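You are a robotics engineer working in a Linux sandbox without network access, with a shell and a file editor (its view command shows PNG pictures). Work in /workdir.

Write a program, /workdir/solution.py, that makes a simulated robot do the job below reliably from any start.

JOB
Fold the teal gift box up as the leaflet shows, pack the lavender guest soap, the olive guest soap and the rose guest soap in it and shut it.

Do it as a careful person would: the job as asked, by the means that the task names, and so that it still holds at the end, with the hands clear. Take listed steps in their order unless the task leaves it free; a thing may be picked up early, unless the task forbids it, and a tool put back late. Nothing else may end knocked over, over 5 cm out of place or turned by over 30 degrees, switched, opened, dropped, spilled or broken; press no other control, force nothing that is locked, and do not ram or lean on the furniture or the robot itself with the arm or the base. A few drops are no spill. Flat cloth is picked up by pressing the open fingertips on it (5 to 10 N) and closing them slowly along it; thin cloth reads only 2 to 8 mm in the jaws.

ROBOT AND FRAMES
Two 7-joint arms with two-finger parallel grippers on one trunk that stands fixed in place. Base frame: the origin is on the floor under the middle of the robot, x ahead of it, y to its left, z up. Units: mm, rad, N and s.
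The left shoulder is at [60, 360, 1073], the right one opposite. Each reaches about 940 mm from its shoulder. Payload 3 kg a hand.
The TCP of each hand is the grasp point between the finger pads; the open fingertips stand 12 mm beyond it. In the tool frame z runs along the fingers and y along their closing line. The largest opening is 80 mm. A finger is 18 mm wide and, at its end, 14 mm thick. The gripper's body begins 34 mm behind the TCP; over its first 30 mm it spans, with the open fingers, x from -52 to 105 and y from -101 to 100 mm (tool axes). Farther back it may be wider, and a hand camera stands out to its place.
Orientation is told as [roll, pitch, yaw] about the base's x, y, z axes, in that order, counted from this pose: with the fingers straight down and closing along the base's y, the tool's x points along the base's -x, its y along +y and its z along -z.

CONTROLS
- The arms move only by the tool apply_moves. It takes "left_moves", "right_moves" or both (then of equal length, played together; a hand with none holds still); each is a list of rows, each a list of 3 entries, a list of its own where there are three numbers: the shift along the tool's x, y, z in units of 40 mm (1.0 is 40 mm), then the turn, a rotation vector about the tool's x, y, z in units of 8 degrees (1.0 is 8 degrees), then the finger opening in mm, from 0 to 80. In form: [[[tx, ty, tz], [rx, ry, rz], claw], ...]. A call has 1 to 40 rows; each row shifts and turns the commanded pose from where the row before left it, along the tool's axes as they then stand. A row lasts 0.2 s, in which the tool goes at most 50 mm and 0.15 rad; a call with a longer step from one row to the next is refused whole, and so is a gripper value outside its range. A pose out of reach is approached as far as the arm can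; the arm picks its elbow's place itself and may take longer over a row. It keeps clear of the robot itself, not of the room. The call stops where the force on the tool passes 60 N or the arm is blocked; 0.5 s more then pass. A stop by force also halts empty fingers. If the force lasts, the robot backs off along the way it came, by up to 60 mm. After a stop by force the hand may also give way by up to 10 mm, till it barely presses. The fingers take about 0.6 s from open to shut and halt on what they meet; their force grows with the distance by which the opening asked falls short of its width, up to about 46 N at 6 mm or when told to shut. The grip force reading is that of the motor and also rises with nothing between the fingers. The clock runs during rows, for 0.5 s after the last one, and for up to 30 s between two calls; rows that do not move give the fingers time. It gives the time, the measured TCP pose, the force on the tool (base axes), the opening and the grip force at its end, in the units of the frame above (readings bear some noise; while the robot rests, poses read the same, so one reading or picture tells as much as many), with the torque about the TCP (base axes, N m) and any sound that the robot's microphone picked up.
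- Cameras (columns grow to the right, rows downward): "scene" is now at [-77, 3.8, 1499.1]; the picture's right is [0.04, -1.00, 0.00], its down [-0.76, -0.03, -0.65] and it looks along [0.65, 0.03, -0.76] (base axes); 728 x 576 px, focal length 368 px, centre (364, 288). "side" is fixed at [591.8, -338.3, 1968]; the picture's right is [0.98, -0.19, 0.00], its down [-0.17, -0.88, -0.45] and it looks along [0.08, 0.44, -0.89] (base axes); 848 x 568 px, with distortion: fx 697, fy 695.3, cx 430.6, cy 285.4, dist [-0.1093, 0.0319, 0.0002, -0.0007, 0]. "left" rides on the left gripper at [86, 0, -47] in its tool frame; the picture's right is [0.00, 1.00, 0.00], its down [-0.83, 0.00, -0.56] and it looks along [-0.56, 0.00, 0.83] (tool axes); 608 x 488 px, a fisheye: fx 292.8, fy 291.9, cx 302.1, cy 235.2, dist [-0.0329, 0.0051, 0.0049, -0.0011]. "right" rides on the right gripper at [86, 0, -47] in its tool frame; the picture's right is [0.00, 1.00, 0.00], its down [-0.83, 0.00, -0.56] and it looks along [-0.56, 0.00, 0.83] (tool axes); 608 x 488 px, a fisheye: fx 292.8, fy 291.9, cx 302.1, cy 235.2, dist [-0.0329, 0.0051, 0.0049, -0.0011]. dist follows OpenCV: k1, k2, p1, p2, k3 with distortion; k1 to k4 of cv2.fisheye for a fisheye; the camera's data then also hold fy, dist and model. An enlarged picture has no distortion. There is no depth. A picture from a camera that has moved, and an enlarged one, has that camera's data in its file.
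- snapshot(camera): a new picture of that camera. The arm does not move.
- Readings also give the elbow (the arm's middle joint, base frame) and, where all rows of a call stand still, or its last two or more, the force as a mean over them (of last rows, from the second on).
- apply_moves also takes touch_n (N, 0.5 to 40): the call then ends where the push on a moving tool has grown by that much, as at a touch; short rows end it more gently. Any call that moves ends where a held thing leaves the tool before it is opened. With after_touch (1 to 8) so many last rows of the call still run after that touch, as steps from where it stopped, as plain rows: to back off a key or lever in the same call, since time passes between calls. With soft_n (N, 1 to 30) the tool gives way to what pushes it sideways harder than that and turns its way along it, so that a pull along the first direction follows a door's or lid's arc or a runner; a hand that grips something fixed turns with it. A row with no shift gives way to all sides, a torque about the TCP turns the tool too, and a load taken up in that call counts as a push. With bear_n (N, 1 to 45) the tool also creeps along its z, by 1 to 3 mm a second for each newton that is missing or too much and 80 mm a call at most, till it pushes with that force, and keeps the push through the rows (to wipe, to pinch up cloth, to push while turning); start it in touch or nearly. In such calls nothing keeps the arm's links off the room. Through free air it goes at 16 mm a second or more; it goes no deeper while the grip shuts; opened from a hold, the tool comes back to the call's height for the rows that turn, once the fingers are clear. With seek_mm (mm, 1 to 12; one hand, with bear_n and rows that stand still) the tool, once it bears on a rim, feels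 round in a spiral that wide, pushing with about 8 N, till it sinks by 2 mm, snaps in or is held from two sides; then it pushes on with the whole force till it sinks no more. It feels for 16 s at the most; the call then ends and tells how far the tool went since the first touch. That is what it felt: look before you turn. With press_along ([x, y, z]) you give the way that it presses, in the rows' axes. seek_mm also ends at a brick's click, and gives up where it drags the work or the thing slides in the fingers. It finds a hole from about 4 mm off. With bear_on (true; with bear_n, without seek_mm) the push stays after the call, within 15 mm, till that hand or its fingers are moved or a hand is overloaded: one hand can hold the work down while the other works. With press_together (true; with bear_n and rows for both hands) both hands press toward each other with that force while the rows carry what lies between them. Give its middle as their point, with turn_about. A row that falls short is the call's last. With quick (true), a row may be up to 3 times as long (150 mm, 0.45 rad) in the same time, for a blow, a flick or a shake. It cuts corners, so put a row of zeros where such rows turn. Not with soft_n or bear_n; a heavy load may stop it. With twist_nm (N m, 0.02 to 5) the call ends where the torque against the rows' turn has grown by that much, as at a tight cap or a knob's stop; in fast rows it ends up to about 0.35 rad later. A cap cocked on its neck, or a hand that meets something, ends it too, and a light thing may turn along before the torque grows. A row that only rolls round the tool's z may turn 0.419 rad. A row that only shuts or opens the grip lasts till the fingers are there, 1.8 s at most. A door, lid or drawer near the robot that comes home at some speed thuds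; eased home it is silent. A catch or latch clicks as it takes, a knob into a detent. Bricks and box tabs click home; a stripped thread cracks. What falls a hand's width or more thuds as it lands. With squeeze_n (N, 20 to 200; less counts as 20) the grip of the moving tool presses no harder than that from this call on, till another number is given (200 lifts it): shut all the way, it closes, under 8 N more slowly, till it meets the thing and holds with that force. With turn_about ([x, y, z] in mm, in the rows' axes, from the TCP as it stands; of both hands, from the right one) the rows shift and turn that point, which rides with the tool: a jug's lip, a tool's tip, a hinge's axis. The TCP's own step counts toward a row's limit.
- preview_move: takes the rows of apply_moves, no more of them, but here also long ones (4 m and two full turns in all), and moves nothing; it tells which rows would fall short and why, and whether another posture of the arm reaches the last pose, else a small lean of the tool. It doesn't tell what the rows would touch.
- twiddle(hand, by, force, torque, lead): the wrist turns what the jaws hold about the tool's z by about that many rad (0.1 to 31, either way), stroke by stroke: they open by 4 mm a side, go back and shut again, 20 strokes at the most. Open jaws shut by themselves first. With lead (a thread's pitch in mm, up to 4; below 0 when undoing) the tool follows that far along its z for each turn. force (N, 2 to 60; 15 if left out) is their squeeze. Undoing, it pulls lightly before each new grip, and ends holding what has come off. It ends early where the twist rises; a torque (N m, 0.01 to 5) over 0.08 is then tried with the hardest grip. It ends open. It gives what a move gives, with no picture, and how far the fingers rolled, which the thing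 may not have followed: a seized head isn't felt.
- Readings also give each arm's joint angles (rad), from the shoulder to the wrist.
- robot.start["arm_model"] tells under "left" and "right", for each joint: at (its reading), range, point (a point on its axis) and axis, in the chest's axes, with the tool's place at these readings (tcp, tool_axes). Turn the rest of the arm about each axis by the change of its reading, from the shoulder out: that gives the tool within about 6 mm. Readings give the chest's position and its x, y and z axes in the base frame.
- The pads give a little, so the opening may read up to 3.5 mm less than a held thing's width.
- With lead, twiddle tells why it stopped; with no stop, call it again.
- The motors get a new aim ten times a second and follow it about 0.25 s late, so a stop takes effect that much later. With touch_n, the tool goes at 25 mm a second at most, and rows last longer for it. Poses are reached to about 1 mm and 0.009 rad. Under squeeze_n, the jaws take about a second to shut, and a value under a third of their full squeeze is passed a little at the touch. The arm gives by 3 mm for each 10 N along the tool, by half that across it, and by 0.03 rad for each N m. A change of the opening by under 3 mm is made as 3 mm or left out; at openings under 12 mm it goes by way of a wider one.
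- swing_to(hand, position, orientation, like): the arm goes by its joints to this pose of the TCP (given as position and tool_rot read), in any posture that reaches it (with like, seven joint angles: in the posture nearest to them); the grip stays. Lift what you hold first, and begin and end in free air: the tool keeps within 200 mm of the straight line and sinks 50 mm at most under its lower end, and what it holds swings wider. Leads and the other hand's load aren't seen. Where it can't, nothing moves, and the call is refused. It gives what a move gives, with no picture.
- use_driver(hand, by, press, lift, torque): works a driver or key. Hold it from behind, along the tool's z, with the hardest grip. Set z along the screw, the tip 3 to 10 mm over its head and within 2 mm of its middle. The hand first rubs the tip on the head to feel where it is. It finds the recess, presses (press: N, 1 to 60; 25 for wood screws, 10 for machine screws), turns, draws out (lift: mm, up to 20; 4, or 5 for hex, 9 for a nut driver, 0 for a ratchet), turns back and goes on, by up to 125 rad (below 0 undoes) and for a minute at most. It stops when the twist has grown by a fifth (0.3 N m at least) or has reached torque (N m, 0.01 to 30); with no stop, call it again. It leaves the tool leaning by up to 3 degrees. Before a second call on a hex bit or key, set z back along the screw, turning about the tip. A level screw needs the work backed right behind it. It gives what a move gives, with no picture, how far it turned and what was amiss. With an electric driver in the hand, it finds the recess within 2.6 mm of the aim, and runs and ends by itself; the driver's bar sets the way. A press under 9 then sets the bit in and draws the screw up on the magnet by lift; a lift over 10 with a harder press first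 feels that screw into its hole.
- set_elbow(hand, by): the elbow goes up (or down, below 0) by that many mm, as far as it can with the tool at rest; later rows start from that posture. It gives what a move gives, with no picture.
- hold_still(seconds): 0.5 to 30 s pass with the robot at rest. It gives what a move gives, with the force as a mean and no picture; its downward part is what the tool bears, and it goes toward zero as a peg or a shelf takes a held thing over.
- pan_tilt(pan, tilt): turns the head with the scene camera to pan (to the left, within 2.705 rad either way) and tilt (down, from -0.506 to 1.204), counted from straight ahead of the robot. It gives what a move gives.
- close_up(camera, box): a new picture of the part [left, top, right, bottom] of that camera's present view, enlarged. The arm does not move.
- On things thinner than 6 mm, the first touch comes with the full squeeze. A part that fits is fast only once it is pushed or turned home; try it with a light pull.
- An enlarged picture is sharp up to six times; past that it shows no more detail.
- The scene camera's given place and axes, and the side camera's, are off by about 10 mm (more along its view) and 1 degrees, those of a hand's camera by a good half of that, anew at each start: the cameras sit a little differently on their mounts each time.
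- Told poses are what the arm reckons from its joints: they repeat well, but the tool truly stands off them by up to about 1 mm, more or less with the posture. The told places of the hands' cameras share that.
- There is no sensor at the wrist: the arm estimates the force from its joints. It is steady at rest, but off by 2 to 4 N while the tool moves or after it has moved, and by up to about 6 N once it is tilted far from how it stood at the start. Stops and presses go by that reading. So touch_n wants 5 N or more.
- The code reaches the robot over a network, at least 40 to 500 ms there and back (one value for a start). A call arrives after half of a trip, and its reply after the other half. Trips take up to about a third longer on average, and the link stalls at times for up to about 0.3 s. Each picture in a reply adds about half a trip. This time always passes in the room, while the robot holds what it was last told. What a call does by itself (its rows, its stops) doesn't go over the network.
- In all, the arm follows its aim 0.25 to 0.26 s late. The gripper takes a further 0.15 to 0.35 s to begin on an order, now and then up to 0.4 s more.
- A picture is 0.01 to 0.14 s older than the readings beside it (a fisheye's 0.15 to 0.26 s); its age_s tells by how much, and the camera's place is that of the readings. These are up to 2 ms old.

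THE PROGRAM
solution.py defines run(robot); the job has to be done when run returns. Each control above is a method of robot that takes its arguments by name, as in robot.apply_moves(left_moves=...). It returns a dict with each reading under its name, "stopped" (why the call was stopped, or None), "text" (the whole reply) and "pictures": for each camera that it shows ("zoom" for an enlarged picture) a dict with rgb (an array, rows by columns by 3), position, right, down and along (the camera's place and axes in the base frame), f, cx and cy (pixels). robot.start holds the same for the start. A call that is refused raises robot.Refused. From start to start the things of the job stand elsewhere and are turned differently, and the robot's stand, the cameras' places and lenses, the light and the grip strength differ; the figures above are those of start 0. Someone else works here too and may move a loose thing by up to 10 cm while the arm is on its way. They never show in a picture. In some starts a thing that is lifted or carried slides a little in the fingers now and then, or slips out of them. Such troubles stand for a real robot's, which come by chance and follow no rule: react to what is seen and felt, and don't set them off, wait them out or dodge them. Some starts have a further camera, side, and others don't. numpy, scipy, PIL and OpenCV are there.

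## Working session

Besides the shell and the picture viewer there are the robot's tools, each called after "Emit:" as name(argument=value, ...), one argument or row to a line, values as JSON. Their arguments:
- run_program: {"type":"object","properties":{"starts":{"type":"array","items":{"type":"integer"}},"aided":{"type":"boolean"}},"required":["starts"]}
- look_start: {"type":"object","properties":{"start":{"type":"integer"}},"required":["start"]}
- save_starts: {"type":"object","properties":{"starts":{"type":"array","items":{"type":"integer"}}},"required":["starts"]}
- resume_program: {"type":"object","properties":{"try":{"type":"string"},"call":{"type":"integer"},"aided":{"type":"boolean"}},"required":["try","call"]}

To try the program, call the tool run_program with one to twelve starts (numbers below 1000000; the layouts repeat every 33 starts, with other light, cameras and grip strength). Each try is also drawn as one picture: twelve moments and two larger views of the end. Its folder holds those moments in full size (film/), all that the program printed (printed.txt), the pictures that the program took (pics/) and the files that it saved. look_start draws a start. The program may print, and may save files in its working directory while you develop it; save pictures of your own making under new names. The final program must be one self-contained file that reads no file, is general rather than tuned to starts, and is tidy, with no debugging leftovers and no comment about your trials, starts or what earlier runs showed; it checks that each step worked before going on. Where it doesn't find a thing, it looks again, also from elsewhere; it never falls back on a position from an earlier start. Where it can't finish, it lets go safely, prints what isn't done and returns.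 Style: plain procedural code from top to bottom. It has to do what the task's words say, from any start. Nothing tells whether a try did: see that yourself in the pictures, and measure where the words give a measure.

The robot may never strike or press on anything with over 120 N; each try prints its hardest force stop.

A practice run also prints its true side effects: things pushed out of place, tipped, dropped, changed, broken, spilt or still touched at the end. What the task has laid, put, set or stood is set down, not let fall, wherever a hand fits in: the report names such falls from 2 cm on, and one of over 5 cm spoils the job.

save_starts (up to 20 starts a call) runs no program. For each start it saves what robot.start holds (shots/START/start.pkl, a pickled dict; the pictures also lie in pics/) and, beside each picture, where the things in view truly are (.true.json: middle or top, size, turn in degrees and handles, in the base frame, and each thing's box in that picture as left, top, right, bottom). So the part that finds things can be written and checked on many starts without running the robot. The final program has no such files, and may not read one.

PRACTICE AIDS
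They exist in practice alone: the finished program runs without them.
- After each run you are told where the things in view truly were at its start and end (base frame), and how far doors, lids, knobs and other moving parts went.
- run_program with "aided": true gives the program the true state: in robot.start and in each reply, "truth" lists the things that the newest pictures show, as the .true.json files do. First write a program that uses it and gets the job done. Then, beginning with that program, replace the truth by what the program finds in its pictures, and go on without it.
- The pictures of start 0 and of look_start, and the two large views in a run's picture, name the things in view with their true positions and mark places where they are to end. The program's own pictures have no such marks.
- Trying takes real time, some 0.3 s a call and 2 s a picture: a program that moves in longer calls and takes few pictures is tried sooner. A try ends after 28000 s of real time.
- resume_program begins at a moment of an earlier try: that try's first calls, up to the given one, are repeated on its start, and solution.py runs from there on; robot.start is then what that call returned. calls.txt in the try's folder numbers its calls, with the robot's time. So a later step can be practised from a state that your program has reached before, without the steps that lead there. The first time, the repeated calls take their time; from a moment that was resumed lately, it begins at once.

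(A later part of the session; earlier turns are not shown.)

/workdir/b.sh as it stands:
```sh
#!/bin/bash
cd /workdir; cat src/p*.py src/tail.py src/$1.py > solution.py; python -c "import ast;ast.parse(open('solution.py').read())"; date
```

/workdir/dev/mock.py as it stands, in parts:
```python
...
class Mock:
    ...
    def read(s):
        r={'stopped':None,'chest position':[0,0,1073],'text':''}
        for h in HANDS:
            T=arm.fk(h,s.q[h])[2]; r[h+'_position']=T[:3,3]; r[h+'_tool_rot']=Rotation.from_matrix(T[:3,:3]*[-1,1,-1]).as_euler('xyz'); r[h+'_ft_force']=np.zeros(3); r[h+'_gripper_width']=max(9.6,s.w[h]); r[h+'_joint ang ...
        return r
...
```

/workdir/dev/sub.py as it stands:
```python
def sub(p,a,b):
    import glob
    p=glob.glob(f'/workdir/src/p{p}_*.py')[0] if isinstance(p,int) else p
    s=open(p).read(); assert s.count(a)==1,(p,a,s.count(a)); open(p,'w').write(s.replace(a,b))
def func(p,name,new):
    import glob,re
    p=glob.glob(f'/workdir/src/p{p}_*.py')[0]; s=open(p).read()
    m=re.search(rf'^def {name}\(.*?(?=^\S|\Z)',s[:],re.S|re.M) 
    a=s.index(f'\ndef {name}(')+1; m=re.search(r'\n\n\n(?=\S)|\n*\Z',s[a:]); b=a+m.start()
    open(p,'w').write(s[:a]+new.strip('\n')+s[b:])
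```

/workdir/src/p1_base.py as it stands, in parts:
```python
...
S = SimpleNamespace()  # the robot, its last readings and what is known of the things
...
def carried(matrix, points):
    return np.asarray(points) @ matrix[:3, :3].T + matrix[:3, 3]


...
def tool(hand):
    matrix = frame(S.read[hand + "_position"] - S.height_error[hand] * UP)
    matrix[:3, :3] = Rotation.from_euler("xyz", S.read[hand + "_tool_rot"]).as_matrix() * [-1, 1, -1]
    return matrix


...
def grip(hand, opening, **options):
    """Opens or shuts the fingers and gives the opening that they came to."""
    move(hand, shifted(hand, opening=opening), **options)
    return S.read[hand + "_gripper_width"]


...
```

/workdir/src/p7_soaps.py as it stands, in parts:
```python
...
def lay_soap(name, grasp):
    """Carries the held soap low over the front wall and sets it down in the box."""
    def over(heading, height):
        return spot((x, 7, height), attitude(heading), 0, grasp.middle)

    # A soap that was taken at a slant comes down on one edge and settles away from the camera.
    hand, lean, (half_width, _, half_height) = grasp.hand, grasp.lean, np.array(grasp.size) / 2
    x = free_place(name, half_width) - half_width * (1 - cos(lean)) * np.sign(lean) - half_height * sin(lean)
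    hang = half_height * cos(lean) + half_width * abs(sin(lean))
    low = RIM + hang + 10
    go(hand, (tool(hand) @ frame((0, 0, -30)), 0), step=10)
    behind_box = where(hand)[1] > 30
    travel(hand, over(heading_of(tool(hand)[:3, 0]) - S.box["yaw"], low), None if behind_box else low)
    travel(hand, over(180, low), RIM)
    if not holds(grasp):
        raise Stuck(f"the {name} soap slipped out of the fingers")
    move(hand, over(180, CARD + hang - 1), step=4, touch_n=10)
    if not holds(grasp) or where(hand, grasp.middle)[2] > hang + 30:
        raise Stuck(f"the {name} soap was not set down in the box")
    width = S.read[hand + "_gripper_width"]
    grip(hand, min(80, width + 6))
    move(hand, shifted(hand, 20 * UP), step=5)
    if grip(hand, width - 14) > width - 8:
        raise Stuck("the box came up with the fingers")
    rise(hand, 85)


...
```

```bash
cd /workdir && python - <<'E'
exec(open('dev/sub.py').read())
sub(7,'''    width = S.read[hand + "_gripper_width"]
    grip(hand, min(80, width + 6))
''','''    S.soaps[name].update(zip("xyz", carried(tool(hand), grasp.middle)), yaw=S.box["yaw"] + 90)
    width = S.read[hand + "_gripper_width"]
    grip(hand, min(80, width + 6))
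''')
E
sed -n 1,100p src/p7_soaps.py; ./b.sh m1
```

```text
# ---------------------------------------------------------------- the soaps

# Tints are the logarithms of red and of blue over green.
SOAPS = {"lavender": (0.15, 0.31), "olive": (-0.28, -0.25), "rose": (0.31, 0.13)}
LOOKALIKES = {"lavender": ["rose"], "olive": [], "rose": ["lavender"]}
SURROUNDINGS = [(0.17, -0.25), (0.18, -0.5), (0, 0), (-0.67, 0), (-0.35, 0)]  # wood, grey things and the box
OVEREXPOSED = 248
SOAP_SIZES = [(60, 36, 21), (60, 21, 36)]
BOARD_THICKNESS = 10
BETWEEN_EARS = 30  # farther from the box's middle, opening fingers would wedge against a back ear


def in_box(point):
    return (abs(carried(np.linalg.inv(ground_frame()), point)[:2]) < (90, 52)).all()


def tint_of(rgb):
    return np.log((rgb[..., ::2] + 4) / (rgb[..., 1:2] + 4))


def colour_cast(view):
    """The tint in which a view shows grey. The whole room, as the scene camera shows it, is taken to be grey.

    The table tells how another camera differs from that one. Half of what it tells is put down to its gloss.
    """
    bare = MAP_CORNER + CELL * np.argwhere((S.inside > 30) & (S.room > 60))[::5, ::-1]
    bare = np.insert(bare.astype(float), 2, S.box["z"], -1)
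    table = np.vstack([sample(each.rgb, project(each, bare)[None], 0) for each in (view, S.scene)])
    clear = ((table.min(-1) > 30) & (table.max(-1) < OVEREXPOSED) & (tealness(table) < 0)).all(0)
    differs = np.median(np.subtract(*tint_of(table[:, clear])), 0) if clear.any() else 0
    return np.median(tint_of(S.scene.rgb), (0, 1)) + differs / 2


def own_colour(view, tint, name, usual):
    """A soap's tint in this very view if it lies where it was last seen, else the usual one."""
    if name in S.soaps:
        top = tint[silhouette(view, block_faces(S.soaps[name])[:1]) > 0]
        if len(top) and length(np.median(top, 0) - usual) < 0.2:
            return np.median(top, 0)
    return usual


def likeness(tint, colour, other_soaps):
    """Above zero where a tint is nearer to this colour than to those of the surroundings and these soaps."""
    others = SURROUNDINGS + [SOAPS[name] for name in other_soaps]
    return (np.min([length(tint - rival) for rival in others], 0) - length(tint - colour)).astype(np.float32)


def soaps_near(point, radius):
    return {name for name, soap in S.soaps.items() if length((middle_of(soap) - point)[:2]) < radius}


def soap_patches(view, name, shade):
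    """The patches in a shade that may be this soap: the middle, the part in that shade, all of it and its field."""
    tint = tint_of(view.rgb) - colour_cast(view)
    glaring = (view.rgb[..., 0] > OVEREXPOSED) & (view.rgb[..., 2] > view.rgb[..., 1] - 6)
    tint[glaring, 0] = SOAPS["rose"][0]  # these places are redder than the camera can show
    like = likeness(tint, own_colour(view, tint, name, SOAPS[shade]), SOAPS.keys() - {shade}) > 0
    count, labels, stats, centres = cv2.connectedComponentsWithStats(broad_parts(like & (view.rgb.max(-1) > 40), 5))
    for label in sorted({*range(1, count)} - {*labels[[0, -1]].flat, *labels[:, [0, -1]].flat}):
        middle = seen_at(view, centres[label], S.box["z"] + 20)
        pixel = scale(view, middle)
        if pixel > 1.5 or not 700 < stats[label, cv2.CC_STAT_AREA] * pixel ** 2 < 6000:
            continue
        if mapped(S.inside, middle[:2]) < -20 or soaps_near(middle, 27) & {*LOOKALIKES[name]}:
            continue
        # A soap's shaded sides can have another soap's colour, so only its neighbours' colours bound it.
        core = labels == label
        field = likeness(tint, np.median(tint[core], 0), soaps_near(middle, 65) - {name, shade})
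        parts = cv2.connectedComponents(broad_parts((field > 0) | core, 5))[1]
        whole = parts == parts[core].max()
        if glaring[whole].mean() < 0.9:
            yield centres[label], core, whole, field


def fit_soap(view, centre, core, whole, field):
    """The soap that is most like a patch, after a score that is above zero where it is like enough."""
    best = (0, None)
    packed = in_box(seen_at(view, centre, S.box["z"] + 20))
    ground = S.box["z"] + (CARD if packed else BOARD_THICKNESS)
    blue = np.median(tint_of(view.rgb[core])[:, 1])
    for size, yaw in product(SOAP_SIZES, range(0, 180, 45)):
        soap = dict(zip("xyz", seen_at(view, centre, ground + size[2] / 2)), yaw=yaw, size=size, blue=blue)
        height = [] if view.camera == "scene" else [(soap, "z", 3)]
        score = fit(view, field, partial(block_faces, soap), place_unknowns(soap) + height, 16)
        score += overlap(view, block_faces(soap), whole) - 0.05 * SOAP_SIZES.index(size)
        top = silhouette(view, block_faces(soap)[:1]) > 0
        if core[top].sum() > top.sum() / 2:
            best = best_of([best, (score - (1.0 if packed else 1.25), soap)])
    return best


def spot_soap(view, name):
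    """The soap as a view shows it, or None. In glaring light it can have its lookalike's shade, but not its place."""
    for shade in [name] + LOOKALIKES[name]:
        _, soap = best_of([(0, None)] + [fit_soap(view, *patch) for patch in soap_patches(view, name, shade)])
        if soap:
            return soap
    return None

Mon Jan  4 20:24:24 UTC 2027
```

Emit:
run_program(
  starts=[20,375,404,433,368,450,377,344],
)

```text
start 20: the program ran to its end; ended at 1218 s after 536 calls; force stops 0; side effects: none; picture: runs/072_start20/film.png
truly, at the start (base frame, mm): teal gift box middle [657.0, 231.0, 742.0], turned -84.0 degrees; lavender guest soap middle [650.0, -64.0, 761.0], turned -83.0 degrees; teal gift box inside top [659.0, 231.0, 744.0], turned -84.0 degrees; olive guest soap middle [721.0, -59.0, 761.0], turned -86.0 degrees; rose guest soap middle [793.0, -54.0, 761.0], turned -89.0 degrees; teal gift box left side middle [644.0, 351.0, 742.0], turned to 0.0 degrees (shut 90.0, open 0.0); teal gift box left front ear middle [557.0, 341.0, 742.0], turned to -0.0 degrees (shut 90.0, open 0.0); teal gift box left back ear middle [728.0, 360.0, 742.0], turned to 0.0 degrees (shut 90.0, open 0.0); teal gift box front wall middle [572.0, 221.0, 742.0], turned to -0.0 degrees (shut 90.0, open 0.0); teal gift box wall top middle [545.0, 218.0, 742.0], turned to -0.0 degrees (shut 90.0, open 0.0); teal gift box inner wall middle [518.0, 215.0, 742.0], turned to -0.0 degrees (shut 90.0, open 0.0); teal gift box back wall middle [742.0, 241.0, 742.0], turned to -0.0 degrees (shut 90.0, open 0.0); teal gift box left lid wing middle [813.0, 359.0, 742.0], turned to 0.0 degrees (shut 90.0, open 0.0); soap drying board middle [721.0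, -59.0, 746.0], turned -86.0 degrees; teal gift box right front ear middle [584.0, 102.0, 742.0], turned to -0.0 degrees (shut 90.0, open 0.0); teal gift box lid middle [822.0, 250.0, 742.0], turned to -0.0 degrees (shut 90.0, open 0.0)
truly, at the end (base frame, mm): teal gift box middle [581.0, 138.0, 742.0], turned 4.0 degrees; lavender guest soap middle [621.0, 148.0, 754.0], turned -87.0 degrees; teal gift box inside top [581.0, 139.0, 744.0], turned 4.0 degrees; olive guest soap middle [577.0, 146.0, 754.0], turned -86.0 degrees; rose guest soap middle [536.0, 143.0, 754.0], turned 94.0 degrees; hand towel middle [742.0, -385.0, 1174.0], its own corners [[623.0, -405.0, 1045.0], [860.0, -379.0, 1047.0], [855.0, -356.0, 1056.0], [625.0, -394.0, 1057.0]], 6% lying open; teal gift box left back ear middle [507.0, 191.0, 766.0], turned to 89.4 degrees (shut 90.0, open 0.0)
truly, parts that move: teal gift box left side turns from 90 (shut) to 0 (open) degrees: 0 at the start, 0 to 135.2 on the way, 89.6 at the end; teal gift box left front ear turns from 90 (shut) to 0 (open) degrees: -0 at the start, -1.5 to 130.4 on the way, 89.6 at the end; teal gift box left back ear turns from 90 (shut) to 0 (open) degrees: 0 at the start, -1.5 to 150.5 on the way, 89.4 at the end; teal gift box front wall turns from 90 (shut) to 0 (open) degrees: -0 at the start, -0 to 90.5 on the way, 89.4 at the end; teal gift box wall top turns from 90 (shut) to 0 (open) degrees: -0 at the start, -1.6 to 97.8 on the way, 91 at the end; teal gift box inner wall turns from 90 (shut) to 0 (open) degrees: -0 at the start, -2 to 111.7 on the way, 88.2 at the end; teal gift box back wall turns from 90 (shut) to 0 (open) degrees: -0 at the start, -0.5 to 90.6 on the way, 87.6 at the end; teal gift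 box left lid wing turns from 90 (shut) to 0 (open) degrees: 0 at the start, -0.1 to 169.8 on the way, 97.9 at the end
fold_wing: the left hand did not get where it was sent (it fell short)
The box is folded, packed and shut.

start 375: the program ran to its end; ended at 1179 s after 548 calls; force stops 0; side effects: none; picture: runs/072_start375/film.png
truly, at the start (base frame, mm): teal gift box middle [657.0, 175.0, 745.0], turned 16.0 degrees; lavender guest soap middle [870.0, -111.0, 764.0], turned 108.0 degrees; teal gift box inside top [656.0, 176.0, 747.0], turned 16.0 degrees; olive guest soap middle [801.0, -130.0, 764.0], turned 105.0 degrees; rose guest soap middle [731.0, -148.0, 764.0], turned 102.0 degrees; hand towel middle [653.0, -415.0, 1177.0], its own corners [[532.0, -415.0, 1049.0], [770.0, -428.0, 1051.0], [769.0, -405.0, 1059.0], [535.0, -404.0, 1060.0]], 6% lying open; teal gift box left lid wing middle [506.0, 308.0, 745.0], turned to 0.0 degrees (shut 90.0, open 0.0); teal gift box left back ear middle [518.0, 225.0, 745.0], turned to 0.0 degrees (shut 90.0, open 0.0); teal gift box back wall middle [634.0, 257.0, 745.0], turned to -0.0 degrees (shut 90.0, open 0.0); teal gift box lid middle [612.0, 335.0, 745.0], turned to -0.0 degrees (shut 90.0, open 0.0); teal gift box left side middle [540.0, 142.0, 745.0], turned to 0.0 degrees (shut 90.0, open 0.0); teal gift box lid flap middle [592.0, 408.0, 745.0], turned to 0.0 degrees (shut 90.0, open 0.0); teal gift box right lid wing middle [717.0, 367.0, 745.0], turned to 0.0 degrees (shut 90.0, open 0.0); teal gift box right back ear middle [750.0, 289.0, 745.0], turned to 0.0 degrees (shut 90.0, open 0.0); teal gift box left front ear middle [564.0, 58.0, 745.0], turned to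 -0.0 degrees (shut 90.0, open 0.0); teal gift box front wall middle [680.0, 92.0, 745.0], turned to -0.0 degrees (shut 90.0, open 0.0)
truly, at the end (base frame, mm): teal gift box middle [608.0, 54.0, 745.0], turned -6.0 degrees; lavender guest soap middle [650.0, 58.0, 757.0], turned -96.0 degrees; teal gift box inside top [608.0, 56.0, 747.0], turned -6.0 degrees; olive guest soap middle [607.0, 61.0, 757.0], turned 84.0 degrees; rose guest soap middle [567.0, 67.0, 757.0], turned 83.0 degrees; hand towel middle [653.0, -415.0, 1177.0], its own corners [[532.0, -415.0, 1049.0], [770.0, -428.0, 1051.0], [769.0, -405.0, 1059.0], [535.0, -404.0, 1060.0]], 6% lying open
truly, parts that move: teal gift box left lid wing turns from 90 (shut) to 0 (open) degrees: 0 at the start, -0.1 to 169.6 on the way, 97.7 at the end; teal gift box left back ear turns from 90 (shut) to 0 (open) degrees: 0 at the start, -1.7 to 149.2 on the way, 89.5 at the end; teal gift box back wall turns from 90 (shut) to 0 (open) degrees: -0 at the start, -0.6 to 90.5 on the way, 87.6 at the end; teal gift box lid turns from 90 (shut) to 0 (open) degrees: -0 at the start, -0.4 to 95.4 on the way, 95.4 at the end; teal gift box left side turns from 90 (shut) to 0 (open) degrees: 0 at the start, 0 to 135.2 on the way, 89.8 at the end; teal gift box lid flap turns from 90 (shut) to 0 (open) degrees: 0 at the start, 0 to 115.4 on the way, 84.2 at the end; teal gift box right lid wing turns from 90 (shut) to 0 (open) degrees: 0 at the start, 0 to 169.6 on the way, 97.4 at the end; teal gift box right back ear turns from 90 (shut) to 0 (open) degrees: 0 at the start, -0.1 to 151.7 on the way, 89.5 at the end
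The box is folded, packed and shut.

start 404: the program ran to its end; ended at 1290 s after 546 calls; force stops 0; side effects: none; picture: runs/072_start404/film.png
truly, at the start (base frame, mm): teal gift box middle [684.0, 201.0, 751.0], turned -4.0 degrees; lavender guest soap middle [682.0, -241.0, 770.0], turned -3.0 degrees; teal gift box inside top [684.0, 203.0, 752.0], turned -4.0 degrees; olive guest soap middle [689.0, -169.0, 770.0], turned -6.0 degrees; rose guest soap middle [696.0, -98.0, 770.0], turned -9.0 degrees; teal gift box left side middle [563.0, 210.0, 751.0], turned to 0.0 degrees (shut 90.0, open 0.0); teal gift box left front ear middle [557.0, 123.0, 751.0], turned to -0.0 degrees (shut 90.0, open 0.0); teal gift box left back ear middle [570.0, 295.0, 751.0], turned to 0.0 degrees (shut 90.0, open 0.0); teal gift box front wall middle [677.0, 116.0, 751.0], turned to -0.0 degrees (shut 90.0, open 0.0); teal gift box back wall middle [690.0, 287.0, 751.0], turned to -0.0 degrees (shut 90.0, open 0.0); teal gift box wall top middle [675.0, 89.0, 751.0], turned to -0.0 degrees (shut 90.0, open 0.0); teal gift box inner wall middle [673.0, 62.0, 751.0], turned to -0.0 degrees (shut 90.0, open 0.0); teal gift box left lid wing middle [587.0, 378.0, 751.0], turned to 0.0 degrees (shut 90.0, open 0.0); soap drying board middle [689.0, -169.0, 754.0], turned -6.0 degrees; teal gift box lid middle [696.0, 367.0, 751.0], turned to -0.0 degrees (shut 90.0, open 0.0); teal gift box right side middle [804.0, 192.0, 751.0], turned to 0.0 degrees (shut 90.0, open 0.0)
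truly, at the end (base frame, mm): teal gift box middle [622.0, 94.0, 751.0], turned 4.0 degrees; lavender guest soap middle [662.0, 105.0, 763.0], turned -87.0 degrees; teal gift box inside top [621.0, 96.0, 752.0], turned 4.0 degrees; olive guest soap middle [619.0, 103.0, 763.0], turned -86.0 degrees; rose guest soap middle [578.0, 100.0, 763.0], turned -87.0 degrees
truly, parts that move: teal gift box left side turns from 90 (shut) to 0 (open) degrees: 0 at the start, 0 to 135.3 on the way, 89.8 at the end; teal gift box left front ear turns from 90 (shut) to 0 (open) degrees: -0 at the start, -1.9 to 129.5 on the way, 89.6 at the end; teal gift box left back ear turns from 90 (shut) to 0 (open) degrees: 0 at the start, -1.9 to 149.5 on the way, 89.5 at the end; teal gift box front wall turns from 90 (shut) to 0 (open) degrees: -0 at the start, -0 to 92.1 on the way, 89.4 at the end; teal gift box back wall turns from 90 (shut) to 0 (open) degrees: -0 at the start, -0.5 to 90.5 on the way, 87.6 at the end; teal gift box wall top turns from 90 (shut) to 0 (open) degrees: -0 at the start, -0.6 to 98.5 on the way, 90.5 at the end; teal gift box inner wall turns from 90 (shut) to 0 (open) degrees: -0 at the start, -1 to 112.1 on the way, 88.7 at the end; teal gift box left lid wing turns from 90 (shut) to 0 (open) degrees: 0 at the start, 0 to 169.8 on the way, 99.1 at the end
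pack_soap: the fingers did not get the olive soap
The box is folded, packed and shut.

start 433: the program ran to its end; ended at 1069 s after 519 calls; force stops 0; side effects: none; picture: runs/072_start433/film.png
truly, at the start (base frame, mm): teal gift box middle [683.0, 279.0, 736.0], turned -175.0 degrees; lavender guest soap middle [886.0, -60.0, 755.0], turned 107.0 degrees; teal gift box inside top [683.0, 277.0, 738.0], turned -175.0 degrees; olive guest soap middle [816.0, -77.0, 755.0], turned 104.0 degrees; rose guest soap middle [746.0, -95.0, 755.0], turned 101.0 degrees; teal gift box right front ear middle [555.0, 355.0, 736.0], turned to -0.0 degrees (shut 90.0, open 0.0); teal gift box wall top middle [673.0, 391.0, 736.0], turned to -0.0 degrees (shut 90.0, open 0.0); teal gift box inner wall middle [670.0, 418.0, 736.0], turned to -0.0 degrees (shut 90.0, open 0.0); teal gift box right side middle [563.0, 268.0, 736.0], turned to 0.0 degrees (shut 90.0, open 0.0); hand towel middle [776.0, -370.0, 1168.0], its own corners [[658.0, -398.0, 1040.0], [893.0, -356.0, 1041.0], [886.0, -334.0, 1050.0], [659.0, -386.0, 1051.0]], 6% lying open; teal gift box front wall middle [675.0, 364.0, 736.0], turned to -0.0 degrees (shut 90.0, open 0.0); teal gift box right back ear middle [571.0, 183.0, 736.0], turned to 0.0 degrees (shut 90.0, open 0.0); teal gift box back wall middle [691.0, 193.0, 736.0], turned to -0.0 degrees (shut 90.0, open 0.0); teal gift box left front ear middle [795.0, 377.0, 736.0], turned to -0.0 degrees (shut 90.0, open 0.0); teal gift box lid flap middle [705.0, 37.0, 736.0], turned to 0.0 degrees (shut 90.0, open 0.0); soap drying board middle [816.0, -77.0, 740.0], turned 104.0 degrees
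truly, at the end (base frame, mm): teal gift box middle [615.0, 80.0, 736.0], turned 4.0 degrees; lavender guest soap middle [656.0, 89.0, 748.0], turned -85.0 degrees; teal gift box inside top [615.0, 82.0, 738.0], turned 4.0 degrees; olive guest soap middle [614.0, 87.0, 748.0], turned -88.0 degrees; rose guest soap middle [575.0, 85.0, 748.0], turned 93.0 degrees; hand towel middle [776.0, -370.0, 1168.0], its own corners [[658.0, -398.0, 1040.0], [893.0, -356.0, 1041.0], [886.0, -334.0, 1050.0], [659.0, -386.0, 1051.0]], 6% lying open
truly, parts that move: teal gift box right front ear turns from 90 (shut) to 0 (open) degrees: -0 at the start, -0 to 131.4 on the way, 89.6 at the end; teal gift box wall top turns from 90 (shut) to 0 (open) degrees: -0 at the start, -0.4 to 98 on the way, 89.4 at the end; teal gift box inner wall turns from 90 (shut) to 0 (open) degrees: -0 at the start, -0.8 to 111.1 on the way, 89.8 at the end; teal gift box right side turns from 90 (shut) to 0 (open) degrees: 0 at the start, 0 to 131.4 on the way, 89.8 at the end; teal gift box front wall turns from 90 (shut) to 0 (open) degrees: -0 at the start, -0 to 90.5 on the way, 89.4 at the end; teal gift box right back ear turns from 90 (shut) to 0 (open) degrees: 0 at the start, 0 to 152.8 on the way, 89.5 at the end; teal gift box back wall turns from 90 (shut) to 0 (open) degrees: -0 at the start, -0.6 to 90.5 on the way, 87.6 at the end; teal gift box left front ear turns from 90 (shut) to 0 (open) degrees: -0 at the start, -3.3 to 123.9 on the way, 89.6 at the end
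The box is folded, packed and shut.

start 368: the program ran to its end; ended at 1238 s after 539 calls; force stops 0; side effects: none; picture: runs/072_start368/film.png
truly, at the start (base frame, mm): teal gift box middle [680.0, -29.0, 742.0], turned 20.0 degrees; lavender guest soap middle [507.0, -253.0, 761.0], turned -102.0 degrees; teal gift box inside top [680.0, -28.0, 743.0], turned 20.0 degrees; olive guest soap middle [576.0, -271.0, 761.0], turned -105.0 degrees; rose guest soap middle [646.0, -290.0, 761.0], turned -108.0 degrees; soap drying board middle [576.0, -271.0, 745.0], turned -105.0 degrees; teal gift box left front ear middle [597.0, -153.0, 742.0], turned to -0.0 degrees (shut 90.0, open 0.0); hand towel middle [551.0, -581.0, 1173.0], its own corners [[432.0, -563.0, 1045.0], [665.0, -613.0, 1047.0], [667.0, -590.0, 1055.0], [437.0, -553.0, 1056.0]], 6% lying open; teal gift box back wall middle [651.0, 51.0, 742.0], turned to -0.0 degrees (shut 90.0, open 0.0); teal gift box lid middle [624.0, 127.0, 742.0], turned to -0.0 degrees (shut 90.0, open 0.0); teal gift box left back ear middle [538.0, 10.0, 742.0], turned to 0.0 degrees (shut 90.0, open 0.0); teal gift box left lid wing middle [520.0, 92.0, 742.0], turned to 0.0 degrees (shut 90.0, open 0.0); teal gift box right back ear middle [765.0, 92.0, 742.0], turned to 0.0 degrees (shut 90.0, open 0.0); teal gift box left side middle [567.0, -70.0, 742.0], turned to 0.0 degrees (shut 90.0, open 0.0); teal gift box right lid wing middle [726.0, 167.0, 742.0], turned to 0.0 degrees (shut 90.0, open 0.0); teal gift box right side middle [794.0, 12.0, 742.0], turned to 0.0 degrees (shut 90.0, open 0.0)
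truly, at the end (base frame, mm): teal gift box middle [628.0, -6.0, 742.0], turned -6.0 degrees; lavender guest soap middle [669.0, -2.0, 754.0], turned -96.0 degrees; teal gift box inside top [628.0, -4.0, 743.0], turned -6.0 degrees; olive guest soap middle [627.0, 3.0, 754.0], turned -97.0 degrees; rose guest soap middle [585.0, 7.0, 754.0], turned -96.0 degrees; hand towel middle [551.0, -581.0, 1173.0], its own corners [[432.0, -563.0, 1045.0], [665.0, -613.0, 1047.0], [667.0, -590.0, 1055.0], [437.0, -553.0, 1056.0]], 6% lying open; soap drying board middle [576.0, -271.0, 745.0], turned -105.0 degrees
truly, parts that move: teal gift box left front ear turns from 90 (shut) to 0 (open) degrees: -0 at the start, -0.7 to 128.3 on the way, 89.6 at the end; teal gift box back wall turns from 90 (shut) to 0 (open) degrees: -0 at the start, -0.5 to 90.5 on the way, 87.6 at the end; teal gift box lid turns from 90 (shut) to 0 (open) degrees: -0 at the start, -0.5 to 95.5 on the way, 95.5 at the end; teal gift box left back ear turns from 90 (shut) to 0 (open) degrees: 0 at the start, -0.7 to 150.6 on the way, 89.5 at the end; teal gift box left lid wing turns from 90 (shut) to 0 (open) degrees: 0 at the start, 0 to 171.1 on the way, 99.6 at the end; teal gift box right back ear turns from 90 (shut) to 0 (open) degrees: 0 at the start, -0.1 to 150.7 on the way, 89.5 at the end; teal gift box left side turns from 90 (shut) to 0 (open) degrees: 0 at the start, 0 to 134.5 on the way, 89.8 at the end; teal gift box right lid wing turns from 90 (shut) to 0 (open) degrees: 0 at the start, 0 to 168.4 on the way, 97.1 at the end
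pack_soap: the fingers did not get the olive soap
The box is folded, packed and shut.

start 450: the program ran to its end; ended at 1243 s after 516 calls; force stops 0; side effects: none; picture: runs/072_start450/film.png
truly, at the start (base frame, mm): teal gift box middle [580.0, 299.0, 742.0], turned -113.0 degrees; lavender guest soap middle [620.0, -80.0, 761.0], turned -10.0 degrees; teal gift box inside top [581.0, 299.0, 744.0], turned -113.0 degrees; olive guest soap middle [636.0, -10.0, 761.0], turned -13.0 degrees; rose guest soap middle [653.0, 60.0, 761.0], turned -16.0 degrees; hand towel middle [645.0, -321.0, 1173.0], its own corners [[525.0, -337.0, 1045.0], [763.0, -320.0, 1047.0], [759.0, -297.0, 1055.0], [527.0, -326.0, 1057.0]], 6% lying open; soap drying board middle [636.0, -10.0, 746.0], turned -13.0 degrees; teal gift box right front ear middle [453.0, 222.0, 742.0], turned to -0.0 degrees (shut 90.0, open 0.0); teal gift box front wall middle [501.0, 332.0, 742.0], turned to -0.0 degrees (shut 90.0, open 0.0); teal gift box wall top middle [475.0, 343.0, 742.0], turned to -0.0 degrees (shut 90.0, open 0.0); teal gift box right side middle [534.0, 188.0, 742.0], turned to 0.0 degrees (shut 90.0, open 0.0); teal gift box inner wall middle [451.0, 353.0, 742.0], turned to -0.0 degrees (shut 90.0, open 0.0); teal gift box right back ear middle [612.0, 156.0, 742.0], turned to 0.0 degrees (shut 90.0, open 0.0); teal gift box back wall middle [659.0, 267.0, 742.0], turned to -0.0 degrees (shut 90.0, open 0.0); teal gift box left front ear middle [545.0, 444.0, 742.0], turned to -0.0 degrees (shut 90.0, open 0.0); teal gift box left side middle [626.0, 411.0, 742.0], turned to 0.0 degrees (shut 90.0, open 0.0)
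truly, at the end (base frame, mm): teal gift box middle [511.0, 215.0, 742.0], turned 5.0 degrees; lavender guest soap middle [550.0, 225.0, 754.0], turned -86.0 degrees; teal gift box inside top [511.0, 217.0, 744.0], turned 5.0 degrees; olive guest soap middle [507.0, 221.0, 754.0], turned -86.0 degrees; rose guest soap middle [466.0, 218.0, 754.0], turned 95.0 degrees; hand towel middle [645.0, -321.0, 1173.0], its own corners [[525.0, -337.0, 1045.0], [763.0, -320.0, 1047.0], [759.0, -297.0, 1055.0], [527.0, -326.0, 1057.0]], 6% lying open; teal gift box left back ear middle [436.0, 267.0, 766.0], turned to 89.5 degrees (shut 90.0, open 0.0); teal gift box back wall middle [505.0, 278.0, 766.0], turned to 87.6 degrees (shut 90.0, open 0.0); teal gift box left lid wing middle [422.0, 213.0, 770.0], turned to 100.4 degrees (shut 90.0, open 0.0); teal gift box left side middle [415.0, 207.0, 766.0], turned to 89.8 degrees (shut 90.0, open 0.0); teal gift box lid middle [510.0, 222.0, 787.0], turned to 95.5 degrees (shut 90.0, open 0.0); teal gift box right back ear middle [575.0, 280.0, 766.0], turned to 89.5 degrees (shut 90.0, open 0.0)
truly, parts that move: teal gift box right front ear turns from 90 (shut) to 0 (open) degrees: -0 at the start, -0.9 to 132.5 on the way, 89.6 at the end; teal gift box front wall turns from 90 (shut) to 0 (open) degrees: -0 at the start, -0 to 93.8 on the way, 89.4 at the end; teal gift box wall top turns from 90 (shut) to 0 (open) degrees: -0 at the start, -1 to 98.4 on the way, 89.3 at the end; teal gift box right side turns from 90 (shut) to 0 (open) degrees: 0 at the start, 0 to 134.6 on the way, 89.8 at the end; teal gift box inner wall turns from 90 (shut) to 0 (open) degrees: -0 at the start, -0.7 to 111.9 on the way, 89.9 at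 the end; teal gift box right back ear turns from 90 (shut) to 0 (open) degrees: 0 at the start, -0.9 to 150.4 on the way, 89.5 at the end; teal gift box back wall turns from 90 (shut) to 0 (open) degrees: -0 at the start, -0.5 to 90.5 on the way, 87.6 at the end; teal gift box left front ear turns from 90 (shut) to 0 (open) degrees: -0 at the start, -3.9 to 125.9 on the way, 89.6 at the end
The box is folded, packed and shut.

start 377: the program ran to its end; ended at 1026 s after 471 calls; force stops 0; side effects: none; picture: runs/072_start377/film.png
truly, at the start (base frame, mm): teal gift box middle [600.0, -25.0, 742.0], turned -34.0 degrees; lavender guest soap middle [562.0, -360.0, 761.0], turned -68.0 degrees; teal gift box inside top [601.0, -23.0, 744.0], turned -34.0 degrees; olive guest soap middle [630.0, -336.0, 761.0], turned -71.0 degrees; rose guest soap middle [698.0, -313.0, 761.0], turned -74.0 degrees; teal gift box left front ear middle [452.0, -31.0, 742.0], turned to -0.0 degrees (shut 90.0, open 0.0); teal gift box left side middle [500.0, 42.0, 742.0], turned to 0.0 degrees (shut 90.0, open 0.0); hand towel middle [512.0, -666.0, 1173.0], its own corners [[393.0, -646.0, 1045.0], [626.0, -698.0, 1047.0], [628.0, -675.0, 1055.0], [398.0, -636.0, 1057.0]], 6% lying open; teal gift box left back ear middle [547.0, 113.0, 742.0], turned to 0.0 degrees (shut 90.0, open 0.0); soap drying board middle [630.0, -336.0, 746.0], turned -71.0 degrees; teal gift box inner wall middle [523.0, -141.0, 742.0], turned to -0.0 degrees (shut 90.0, open 0.0); teal gift box front wall middle [553.0, -96.0, 742.0], turned to -0.0 degrees (shut 90.0, open 0.0); teal gift box wall top middle [538.0, -119.0, 742.0], turned to -0.0 degrees (shut 90.0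, open 0.0); teal gift box back wall middle [648.0, 47.0, 742.0], turned to -0.0 degrees (shut 90.0, open 0.0); teal gift box left lid wing middle [603.0, 177.0, 742.0], turned to 0.0 degrees (shut 90.0, open 0.0); teal gift box right front ear middle [652.0, -164.0, 742.0], turned to -0.0 degrees (shut 90.0, open 0.0)
truly, at the end (base frame, mm): teal gift box middle [610.0, -34.0, 742.0], turned -6.0 degrees; lavender guest soap middle [653.0, -30.0, 754.0], turned -96.0 degrees; teal gift box inside top [610.0, -32.0, 744.0], turned -6.0 degrees; olive guest soap middle [611.0, -26.0, 754.0], turned -97.0 degrees; rose guest soap middle [571.0, -20.0, 754.0], turned -97.0 degrees; hand towel middle [512.0, -666.0, 1173.0], its own corners [[393.0, -646.0, 1045.0], [626.0, -698.0, 1047.0], [628.0, -675.0, 1055.0], [398.0, -636.0, 1057.0]], 6% lying open; teal gift box left front ear middle [537.0, -85.0, 766.0], turned to 89.6 degrees (shut 90.0, open 0.0)
truly, parts that move: teal gift box left front ear turns from 90 (shut) to 0 (open) degrees: -0 at the start, -0 to 130.5 on the way, 89.6 at the end; teal gift box left side turns from 90 (shut) to 0 (open) degrees: 0 at the start, 0 to 133.1 on the way, 89.8 at the end; teal gift box left back ear turns from 90 (shut) to 0 (open) degrees: 0 at the start, 0 to 149.5 on the way, 89.4 at the end; teal gift box inner wall turns from 90 (shut) to 0 (open) degrees: -0 at the start, -0 to 110.8 on the way, 88.8 at the end; teal gift box front wall turns from 90 (shut) to 0 (open) degrees: -0 at the start, -0 to 92 on the way, 89.4 at the end; teal gift box wall top turns from 90 (shut) to 0 (open) degrees: -0 at the start, -0 to 98.5 on the way, 90.4 at the end; teal gift box back wall turns from 90 (shut) to 0 (open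) degrees: -0 at the start, -0.6 to 90.5 on the way, 87.6 at the end; teal gift box left lid wing turns from 90 (shut) to 0 (open) degrees: 0 at the start, 0 to 171 on the way, 99.9 at the end
The box is folded, packed and shut.

start 344: the program ran to its end; ended at 877 s after 395 calls; force stops 0; side effects: none; picture: runs/072_start344/film.png
truly, at the start (base frame, mm): teal gift box middle [600.0, -25.0, 742.0], turned -34.0 degrees; lavender guest soap middle [562.0, -360.0, 761.0], turned -68.0 degrees; teal gift box inside top [601.0, -23.0, 744.0], turned -34.0 degrees; olive guest soap middle [630.0, -337.0, 761.0], turned -71.0 degrees; rose guest soap middle [698.0, -313.0, 761.0], turned -74.0 degrees; teal gift box left side middle [500.0, 42.0, 742.0], turned to 0.0 degrees (shut 90.0, open 0.0); teal gift box left back ear middle [547.0, 113.0, 742.0], turned to 0.0 degrees (shut 90.0, open 0.0); teal gift box left front ear middle [452.0, -31.0, 742.0], turned to -0.0 degrees (shut 90.0, open 0.0); hand towel middle [512.0, -666.0, 1173.0], its own corners [[392.0, -646.0, 1045.0], [625.0, -698.0, 1047.0], [628.0, -675.0, 1055.0], [397.0, -636.0, 1057.0]], 6% lying open; soap drying board middle [630.0, -337.0, 746.0], turned -71.0 degrees; teal gift box front wall middle [553.0, -96.0, 742.0], turned to -0.0 degrees (shut 90.0, open 0.0); teal gift box back wall middle [648.0, 47.0, 742.0], turned to -0.0 degrees (shut 90.0, open 0.0); teal gift box left lid wing middle [603.0, 177.0, 742.0], turned to 0.0 degrees (shut 90.0, open 0.0); teal gift box wall top middle [538.0, -119.0, 742.0], turned to -0.0 degrees (shut 90.0, open 0.0); teal gift box inner wall middle [523.0, -141.0, 742.0], turned to -0.0 degrees (shut 90.0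, open 0.0); teal gift box lid middle [693.0, 114.0, 742.0], turned to -0.0 degrees (shut 90.0, open 0.0)
truly, at the end (base frame, mm): teal gift box middle [756.0, 42.0, 783.0], turned 90.0 degrees; lavender guest soap middle [562.0, -360.0, 761.0], turned -68.0 degrees; teal gift box inside top [754.0, 42.0, 783.0], turned 90.0 degrees; olive guest soap middle [630.0, -337.0, 761.0], turned -71.0 degrees; rose guest soap middle [698.0, -313.0, 761.0], turned -74.0 degrees; teal gift box lid middle [605.0, 42.0, 742.0], turned to -0.0 degrees (shut 90.0, open 0.0); teal gift box right lid wing middle [602.0, 132.0, 760.0], turned to 98.2 degrees (shut 90.0, open 0.0); teal gift box lid flap middle [530.0, 42.0, 750.0], turned to 22.4 degrees (shut 90.0, open 0.0); teal gift box right back ear middle [695.0, 112.0, 762.0], turned to 87.3 degrees (shut 90.0, open 0.0); teal gift box left lid wing middle [602.0, -46.0, 759.0], turned to 100.6 degrees (shut 90.0, open 0.0); teal gift box back wall middle [685.0, 42.0, 742.0], turned to 41.4 degrees (shut 90.0, open 0.0); teal gift box wall top middle [768.0, 42.0, 858.0], turned to 85.9 degrees (shut 90.0, open 0.0); teal gift box right side middle [740.0, 139.0, 801.0], turned to 89.2 degrees (shut 90.0, open 0.0); teal gift box left back ear middle [695.0, -28.0, 762.0], turned to 87.5 degrees (shut 90.0, open 0.0); teal gift box inner wall middle [780.0, 42.0, 838.0], turned to 93.2 degrees (shut 90.0, open 0.0); teal gift box front wall middle [786.0, 42.0, 842.0], turned to 89.4 degrees (shut 90.0, open 0.0)
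truly, parts that move: teal gift box left side turns from 90 (shut) to 0 (open) degrees: 0 at the start, 0 to 133.4 on the way, 89.2 at the end; teal gift box left back ear turns from 90 (shut) to 0 (open) degrees: 0 at the start, 0 to 151.3 on the way, 87.5 at the end; teal gift box left front ear turns from 90 (shut) to 0 (open) degrees: -0 at the start, -0 to 126.2 on the way, 89.6 at the end; teal gift box front wall turns from 90 (shut) to 0 (open) degrees: -0 at the start, -0 to 90.5 on the way, 89.4 at the end; teal gift box back wall turns from 90 (shut) to 0 (open) degrees: -0 at the start, -0.6 to 90.2 on the way, 41.4 at the end; teal gift box left lid wing turns from 90 (shut) to 0 (open) degrees: 0 at the start, 0 to 171.1 on the way, 100.6 at the end; teal gift box wall top turns from 90 (shut) to 0 (open) degrees: -0 at the start, -0 to 98 on the way, 85.9 at the end; teal gift box inner wall turns from 90 (shut) to 0 (open) degrees: -0 at the start, -0 to 111.8 on the way, 93.2 at the end
fold_flap: the flap did not stay folded
fold_flap: the flap did not stay folded
fold_flap: the flap did not stay folded
fold_flap: the flap was not pushed far enough
Not done: folding the flap, standing the box on its floor, firming the tabs, packing the lavender soap, packing the olive soap, packing the rose soap, checking that all soaps are in, shutting the lid
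```

```bash
cd /workdir && cp -r src src_bak_072 && cat src/p6_lid.py
```

```text
# ---------------------------------------------------------------- back wall, wings and flap

SHUT = {"back wall": 90, "lid": 90, "flap": 90}
SHUT_SIZE = (197.4, 127.7, 52.4)
TUCKED_IN = 25  # with the flap behind the front wall, the lid stands out of the box's outline by less than this


def on_front_wall(heading, opening, height=30):
    return spot((0, FRONT, height), attitude(heading), opening, within=tray_frame())


def take_tray(heading):
    """Takes the box by its front wall."""
    travel("left", on_front_wall(heading, 40, 70))
    go("left", on_front_wall(heading, 40), step=8, touch_n=8)
    if not 6 < grip("left", 0) < 14:
        raise Stuck("the fingers did not get the front wall")


def carry_tray(heading, goal):
    """Slides, turns and tips the box that the left hand holds."""
    changes = {key: value - S.box[key] for key, value in goal.items()}
    most_in_a_row = {"x": 15, "y": 15, "yaw": 4, "back wall": 4, "tipped": 0.04}
    rows = int(max(abs(change) / most_in_a_row[key] for key, change in changes.items())) + 1
    states, path = [], []
    for left_to_go in np.linspace(1, 0, rows + 1)[1:]:
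        S.box.update({key: goal[key] - left_to_go * change for key, change in changes.items()})
        states.append(dict(S.box))
        path.append(on_front_wall(heading, 0))
    if not move("left", *path) or S.read["left_gripper_width"] < 6:
        S.box.update(states[np.argmin([length(pose[:3, 3] - tool("left")[:3, 3]) for pose, _ in path])])
        S.unchecked["tipped"] = 1
        raise Stuck("the box was not carried all the way")


def leave_tray(heading):
    grip("left", 40)
    go("left", on_front_wall(heading, 40, 75), step=12)
    look()


def bring_tray(needs):
    """Brings the box to a place that suits the next stage of the work."""
    x, y, yaw = best_place(needs)
    turn = wrap(yaw - S.box["yaw"])
    heading = min((0, 180), key=lambda h: abs(wrap(wrist_turn("left", on_front_wall(h, 0)[0]) + turn / 2)))
    take_tray(heading)
    if needs["tipped"]:
        S.box["back wall"] = BACK_BEND
    carry_tray(heading, {"x": x, "y": y, "yaw": S.box["yaw"] + turn, "tipped": needs["tipped"]})
    leave_tray(heading)


def fold_back_wall():
    """Tips the tray up against the back wall, which the table holds, and sets it back on its floor."""
    take_tray(180)
    S.unchecked["back wall"] = BACK_BEND
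    carry_tray(180, {"tipped": 1, "back wall": 92})
    wait(3)
    carry_tray(180, {"tipped": 0, "back wall": BACK_BEND})
    leave_tray(180)
    if S.box["back wall"] < BACK_BEND - 12:
        raise Stuck("the back wall did not stay folded")


def fold_wing(hand):
    side = side_of(hand)
    name = "left wing" if side < 0 else "right wing"
    hold_down(other(hand), 67, 196, 12, 20)
    fold_panel(hand, name, (side * 92, 189, 0), 90 - 90 * side, 40, (90, 90), 0, 170, 5)


def fold_flap():
    """Leaves the flap short of square, so that it will press against the front wall and hold the lid shut."""
    hold_down("left", 12, 148, 8, 36, 30)
    heading = 90 - 90 * side_of("right")
    fold_panel("right", "flap", (side_of("right") * 60, 222.7, 0), 90, 40, (heading, heading), 8, 120, 1)


def firm_tabs():
    """Presses the inner wall down, which carrying the box by it draws up a little."""
    press_on("left", (0, FRONT, RIM), attitude(180), 0, 30)
    look()


def tuck_flap():
    """The left hand pushes the lid over while the right one first holds the box and then bends the flap in."""
    def along(angle):
        return np.array([0, cos(angle), sin(angle)])

    def behind_lid(angle, shift=(0, 0, 0)):
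        opening, lean = np.interp(angle, [70, 110], [0, 80]), np.interp(angle, [163, 178], [38, 25])
        point = BACK_CREASE + np.interp(angle, [40, 75], [155, 128]) * along(angle)
        if angle > 90:
            point = LID_CREASE + 80 * along(angle)
        return spot(point + CARD / 2 * along(angle - 90) + shift, attitude(180, (0, lean)), opening,
                    (0, -opening / 2 - FINGER_THICKNESS, TIP[2]))

    def on_flap(lid, flap, gap=CARD / 2):
        point = LID_CREASE + 113 * along(lid) + 21 * along(lid + flap) + gap * along(lid + flap - 90)
        return spot(point, axes, 50, corner)

    axes, corner = attitude(270, (0, -33)), (-FINGER_HALF_WIDTH, 0, TIP[2])
    press_on("right", (0, FRONT - 0.5, RIM), axes, 50, 15, corner)
    first = min(S.box["back wall"] - 9, 80)
    travel("left", behind_lid(first, (0, 15, 0)))
    go("left", *[behind_lid(angle) for angle in np.linspace(first, 90, 20)], touch_n=15)
    go("left", *[behind_lid(angle) for angle in range(94, 130, 5)], touch_n=15)
    move("right", shifted("right", (0, -8, 9)))
    S.aim["right"] = tool("right")
    go("right", shifted("right", (0, -38, 12)), step=12)
    go("left", *[behind_lid(angle) for angle in range(134, 151, 4)], touch_n=15)
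    go("right", on_flap(150, 60, 45), on_flap(150, 60, 6), step=8)
    angles = [*np.linspace((150, 60), (152, 112), 12), *np.linspace((153, 112), (163, 112), 8)]
    play({"left": [behind_lid(lid) for lid, _ in angles], "right": [on_flap(*both) for both in angles]})
    go("right", shifted("right", (0, -60, 30)), step=20)
    park("right")
    move("left", *[behind_lid(angle) for angle in range(166, 179, 3)], touch_n=15)
    wait(6)
    go("left", shifted("left", (0, 15, 25)), shifted("left", (0, 130, 35)), step=8)


def lid_excess():
    """Finds the box as if it were shut, and gives how far its card stands out of that outline."""
    rise("left", 200)
    wait(3)
    park(*HANDS)
    block = {**S.box, "z": S.box["z"] + RIM / 2, "size": SHUT_SIZE}
    view = close_up(np.vstack(block_faces(block)), 60)
    size = scale(view, middle_of(block))
    slit = np.ones((2 * int(5 / size) + 1,) * 2)  # covers the lettering and the dark gap round the lid
    field = cv2.morphologyEx(box_field(view), cv2.MORPH_CLOSE, slit)
    if fit(view, field, partial(block_faces, block), place_unknowns(block), 30) < 0.4:
        return np.inf
    inside = silhouette(view, block_faces(block)) > 0
    parts = cv2.connectedComponents(broad_parts(field > 0, 5) | inside)[1]
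    excess = distance_from(inside, size)[parts == parts[inside].max()].max()
    if excess < TUCKED_IN:
        S.box.update(SHUT, x=block["x"], y=block["y"], yaw=block["yaw"])
    return excess


def shut_lid():
    S.unchecked.update(SHUT)
    if S.box["back wall"] + S.box["lid"] < 160:
        tuck_flap()
    excess = lid_excess()
    for force in (15, 18, 21):
        if excess > TUCKED_IN:
            break
        travel("left", spot((0, -35, RIM + 45), attitude(90), 60))
        move("left", spot((0, -35, RIM + 1), attitude(90), 60), step=4, touch_n=force)
        wait(4)
        excess = lid_excess()
        if excess < 3:
            return
    raise Stuck("the lid did not stay shut")
```

```bash
cd /workdir && cat src/tail.py | sed -n 1,100p; grep -n "==" runs/072_start344/log.txt
```

```text
import sys as _sys, time as _time, pickle as _pickle, traceback as _tb
np.set_printoptions(suppress=True,precision=1,linewidth=200)
ABBR={"left side":"LS","right side":"RS","left front ear":"LFE","right front ear":"RFE","left back ear":"LBE","right back ear":"RBE","front wall":"FW","wall top":"WT","inner wall":"IW","back wall":"BW","lid":"LID","left lid wing":"LW","right lid wing":"RW","lid flap":"FL"}
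TR={}; SHOWN={}
def log(*a):
    with open('log.txt','a') as f: print(*a,file=f)
class Spy:
    def __init__(s,r): s.r=r; s.start=r.start; s.Refused=r.Refused; s.n=0; s.t=0
    def __getattr__(s,name):
        def call(**kw):
            fs=[f.name for f in _tb.extract_stack()][:-1]; fs=fs[len(fs)-fs[::-1].index('run'):]
            try: r=getattr(s.r,name)(**kw)
            except s.Refused as e: log('## REFUSED',s.n,name,e); raise
            s.n+=1; s.t=r.get('clock',s.t)
            for t in r.get('truth') or []: TR[t['name'].replace('teal gift box','box')]=t
            now={a:round(TR['box '+k]['now']) for k,a in ABBR.items() if 'box '+k in TR}
            for k,t in TR.items():
                if k=='box' or 'soap' in k: now[k[:4]]=(*[round(v) for v in t['centre']],round(t['yaw']),round(t.get('tilt',0)))
            ch=[k for k in now if k not in SHOWN or np.abs(np.subtract(now[k],SHOWN[k])).max()>1]; SHOWN.update({k:now[k] for k in ch})
            o=[f'{s.n} t{s.t:.0f}','/'.join(f for f in fs if f not in('play','move','go','<genexpr>','<listcomp>','attempt','stage','_run'))[-40:]]
            if 'left_position' in r and hasattr(S,'box'):
                S.read=r
                for h in HANDS:
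                    if h+'_moves' in kw: o+=[h[0].upper(),where(h),'F',np.round(ground_frame()[:3,:3].T@r[h+'_ft_force']).astype(int),f"g{r[h+'_gripper_width']:.1f}"]
            if r.get('stopped'): o+=['touch' if 'as much as was asked' in r['stopped'] else 'STOP:'+r['stopped'][26:150]]
            o+=['SHORT:'+l.split('can: ')[-1][:110] for l in r['text'].split('\n') if 'out of reach' in l]
            if name=='swing_to': o+=['swing',kw['hand'],np.array(r[kw['hand']+'_joint angles'])]
            if r.get('heard'): o+=['HEARD',r['heard']]
            with open('text.txt','a') as f: print(s.n,[l for l in r['text'].split('\n') if not l.startswith(('left_','right_','chest','head','clock')) or 'joint a' in l or 'elbow' in l],file=f)
            log(*o,*[f'{k}={now[k]}'.replace(' ','') for k in ch]); return r
        return call
def cmp(tag):
    if 'box' not in TR: return log('##',tag,S.robot.n,box_place(),' '.join(f"{a}={S.box[k.replace('lid ','')]:.0f}" for k,a in ABBR.items()))
    T=TR['box']; c=carried(tray_frame(),[0,0,1.5])
    log('##',tag,S.robot.n,f't{S.robot.t:.0f}',np.round(box_place()),'err',np.array([*(c-T['centre']),wrap(S.box['yaw']-T['yaw'])]),' '.join(f"{a}={S.box[k.replace('lid ','')]:.0f}/{TR['box '+k]['now']:.0f}" for k,a in ABBR.items() if 'box '+k in TR and (k.replace('lid ','') in S.unchecked or abs(S.box[k.replace('lid ','')]-TR['box '+k]['now'])>8)))
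_rc=read_creases; _lk=look; LQ=[]
def read_creases(view,panels):
    q=_rc(view,panels); LQ.append((q,view)); return q
def look():
    LQ.clear(); un=dict(S.unchecked)
    try: _lk()
    finally:
        view=LQ[-1][1]; u2,S.unchecked=S.unchecked,un; cmp('look '+'/'.join(f'{max(a for a,_ in LQ[k:k+2]):.2f}' for k in range(0,min(16,len(LQ)),2))+(f" tip{S.box['tipped']:.0f}" if S.box['tipped'] else '')); S.unchecked=u2
        im=view.rgb.astype(np.uint8); _pickle.dump((SimpleNamespace(**{**vars(view),'rgb':im}),dict(S.box),S.mount,TR),open(f'look{S.robot.n:03d}.pkl','wb'))
        for f in box_faces(): cv2.polylines(im,[np.round(project(view,f)).astype(np.int32)],True,(255,255,0))
        cv2.imwrite(f'look{S.robot.n:03d}.jpg',im[...,::-1])
def keep(): _pickle.dump({k:(SimpleNamespace(**{**vars(v),'rgb':v.rgb.astype(np.uint8)}) if k=='scene' else v) for k,v in vars(S).items() if k not in('robot','read')},open(f'state{S.robot.n:03d}.pkl','wb'))
_ss=spot_soap
def spot_soap(view,name):
    r=_ss(view,name); t=TR.get(name+' guest soap')
    if not r: log('## soap',name,view.camera,'none')
    if r:
        log('## soap',name,view.camera,np.round([r[k] for k in 'xyz']),r['size'][1],*(['err',np.array([r[k] for k in 'xyz'])-t['centre'],round(wrap(r['yaw']-t['yaw'],180),1)] if t else []))
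    if 1:
        im=view.rgb.astype(np.uint8); _pickle.dump((SimpleNamespace(**{**vars(view),'rgb':im}),dict(S.box),S.mount,TR),open(f'soap{S.robot.n:03d}.pkl','wb'))
    return r
_at=attempt; FIRST=0; LAST=99; NSTEP=[0]
def attempt(step,*a):
    NSTEP[0]+=1
    if NSTEP[0]==FIRST: vars(S).update(STATE); S.scene=snapshot('scene'); wait(0.5)
    if not FIRST<=NSTEP[0]<=LAST: return
    _at(step,*a); keep(); log('## done',NSTEP[0],step.__name__,S.robot.n,f't{S.robot.t:.0f}')
_print=print
def print(*a,**k):
    if not k: log('## PRINT',*a)
    _print(*a,**k)
_run=run; N0=0
def run(robot):
    spy=Spy(robot); spy.n=N0; spy.start={'arm_model':None,**spy.start}; _run(spy)
```

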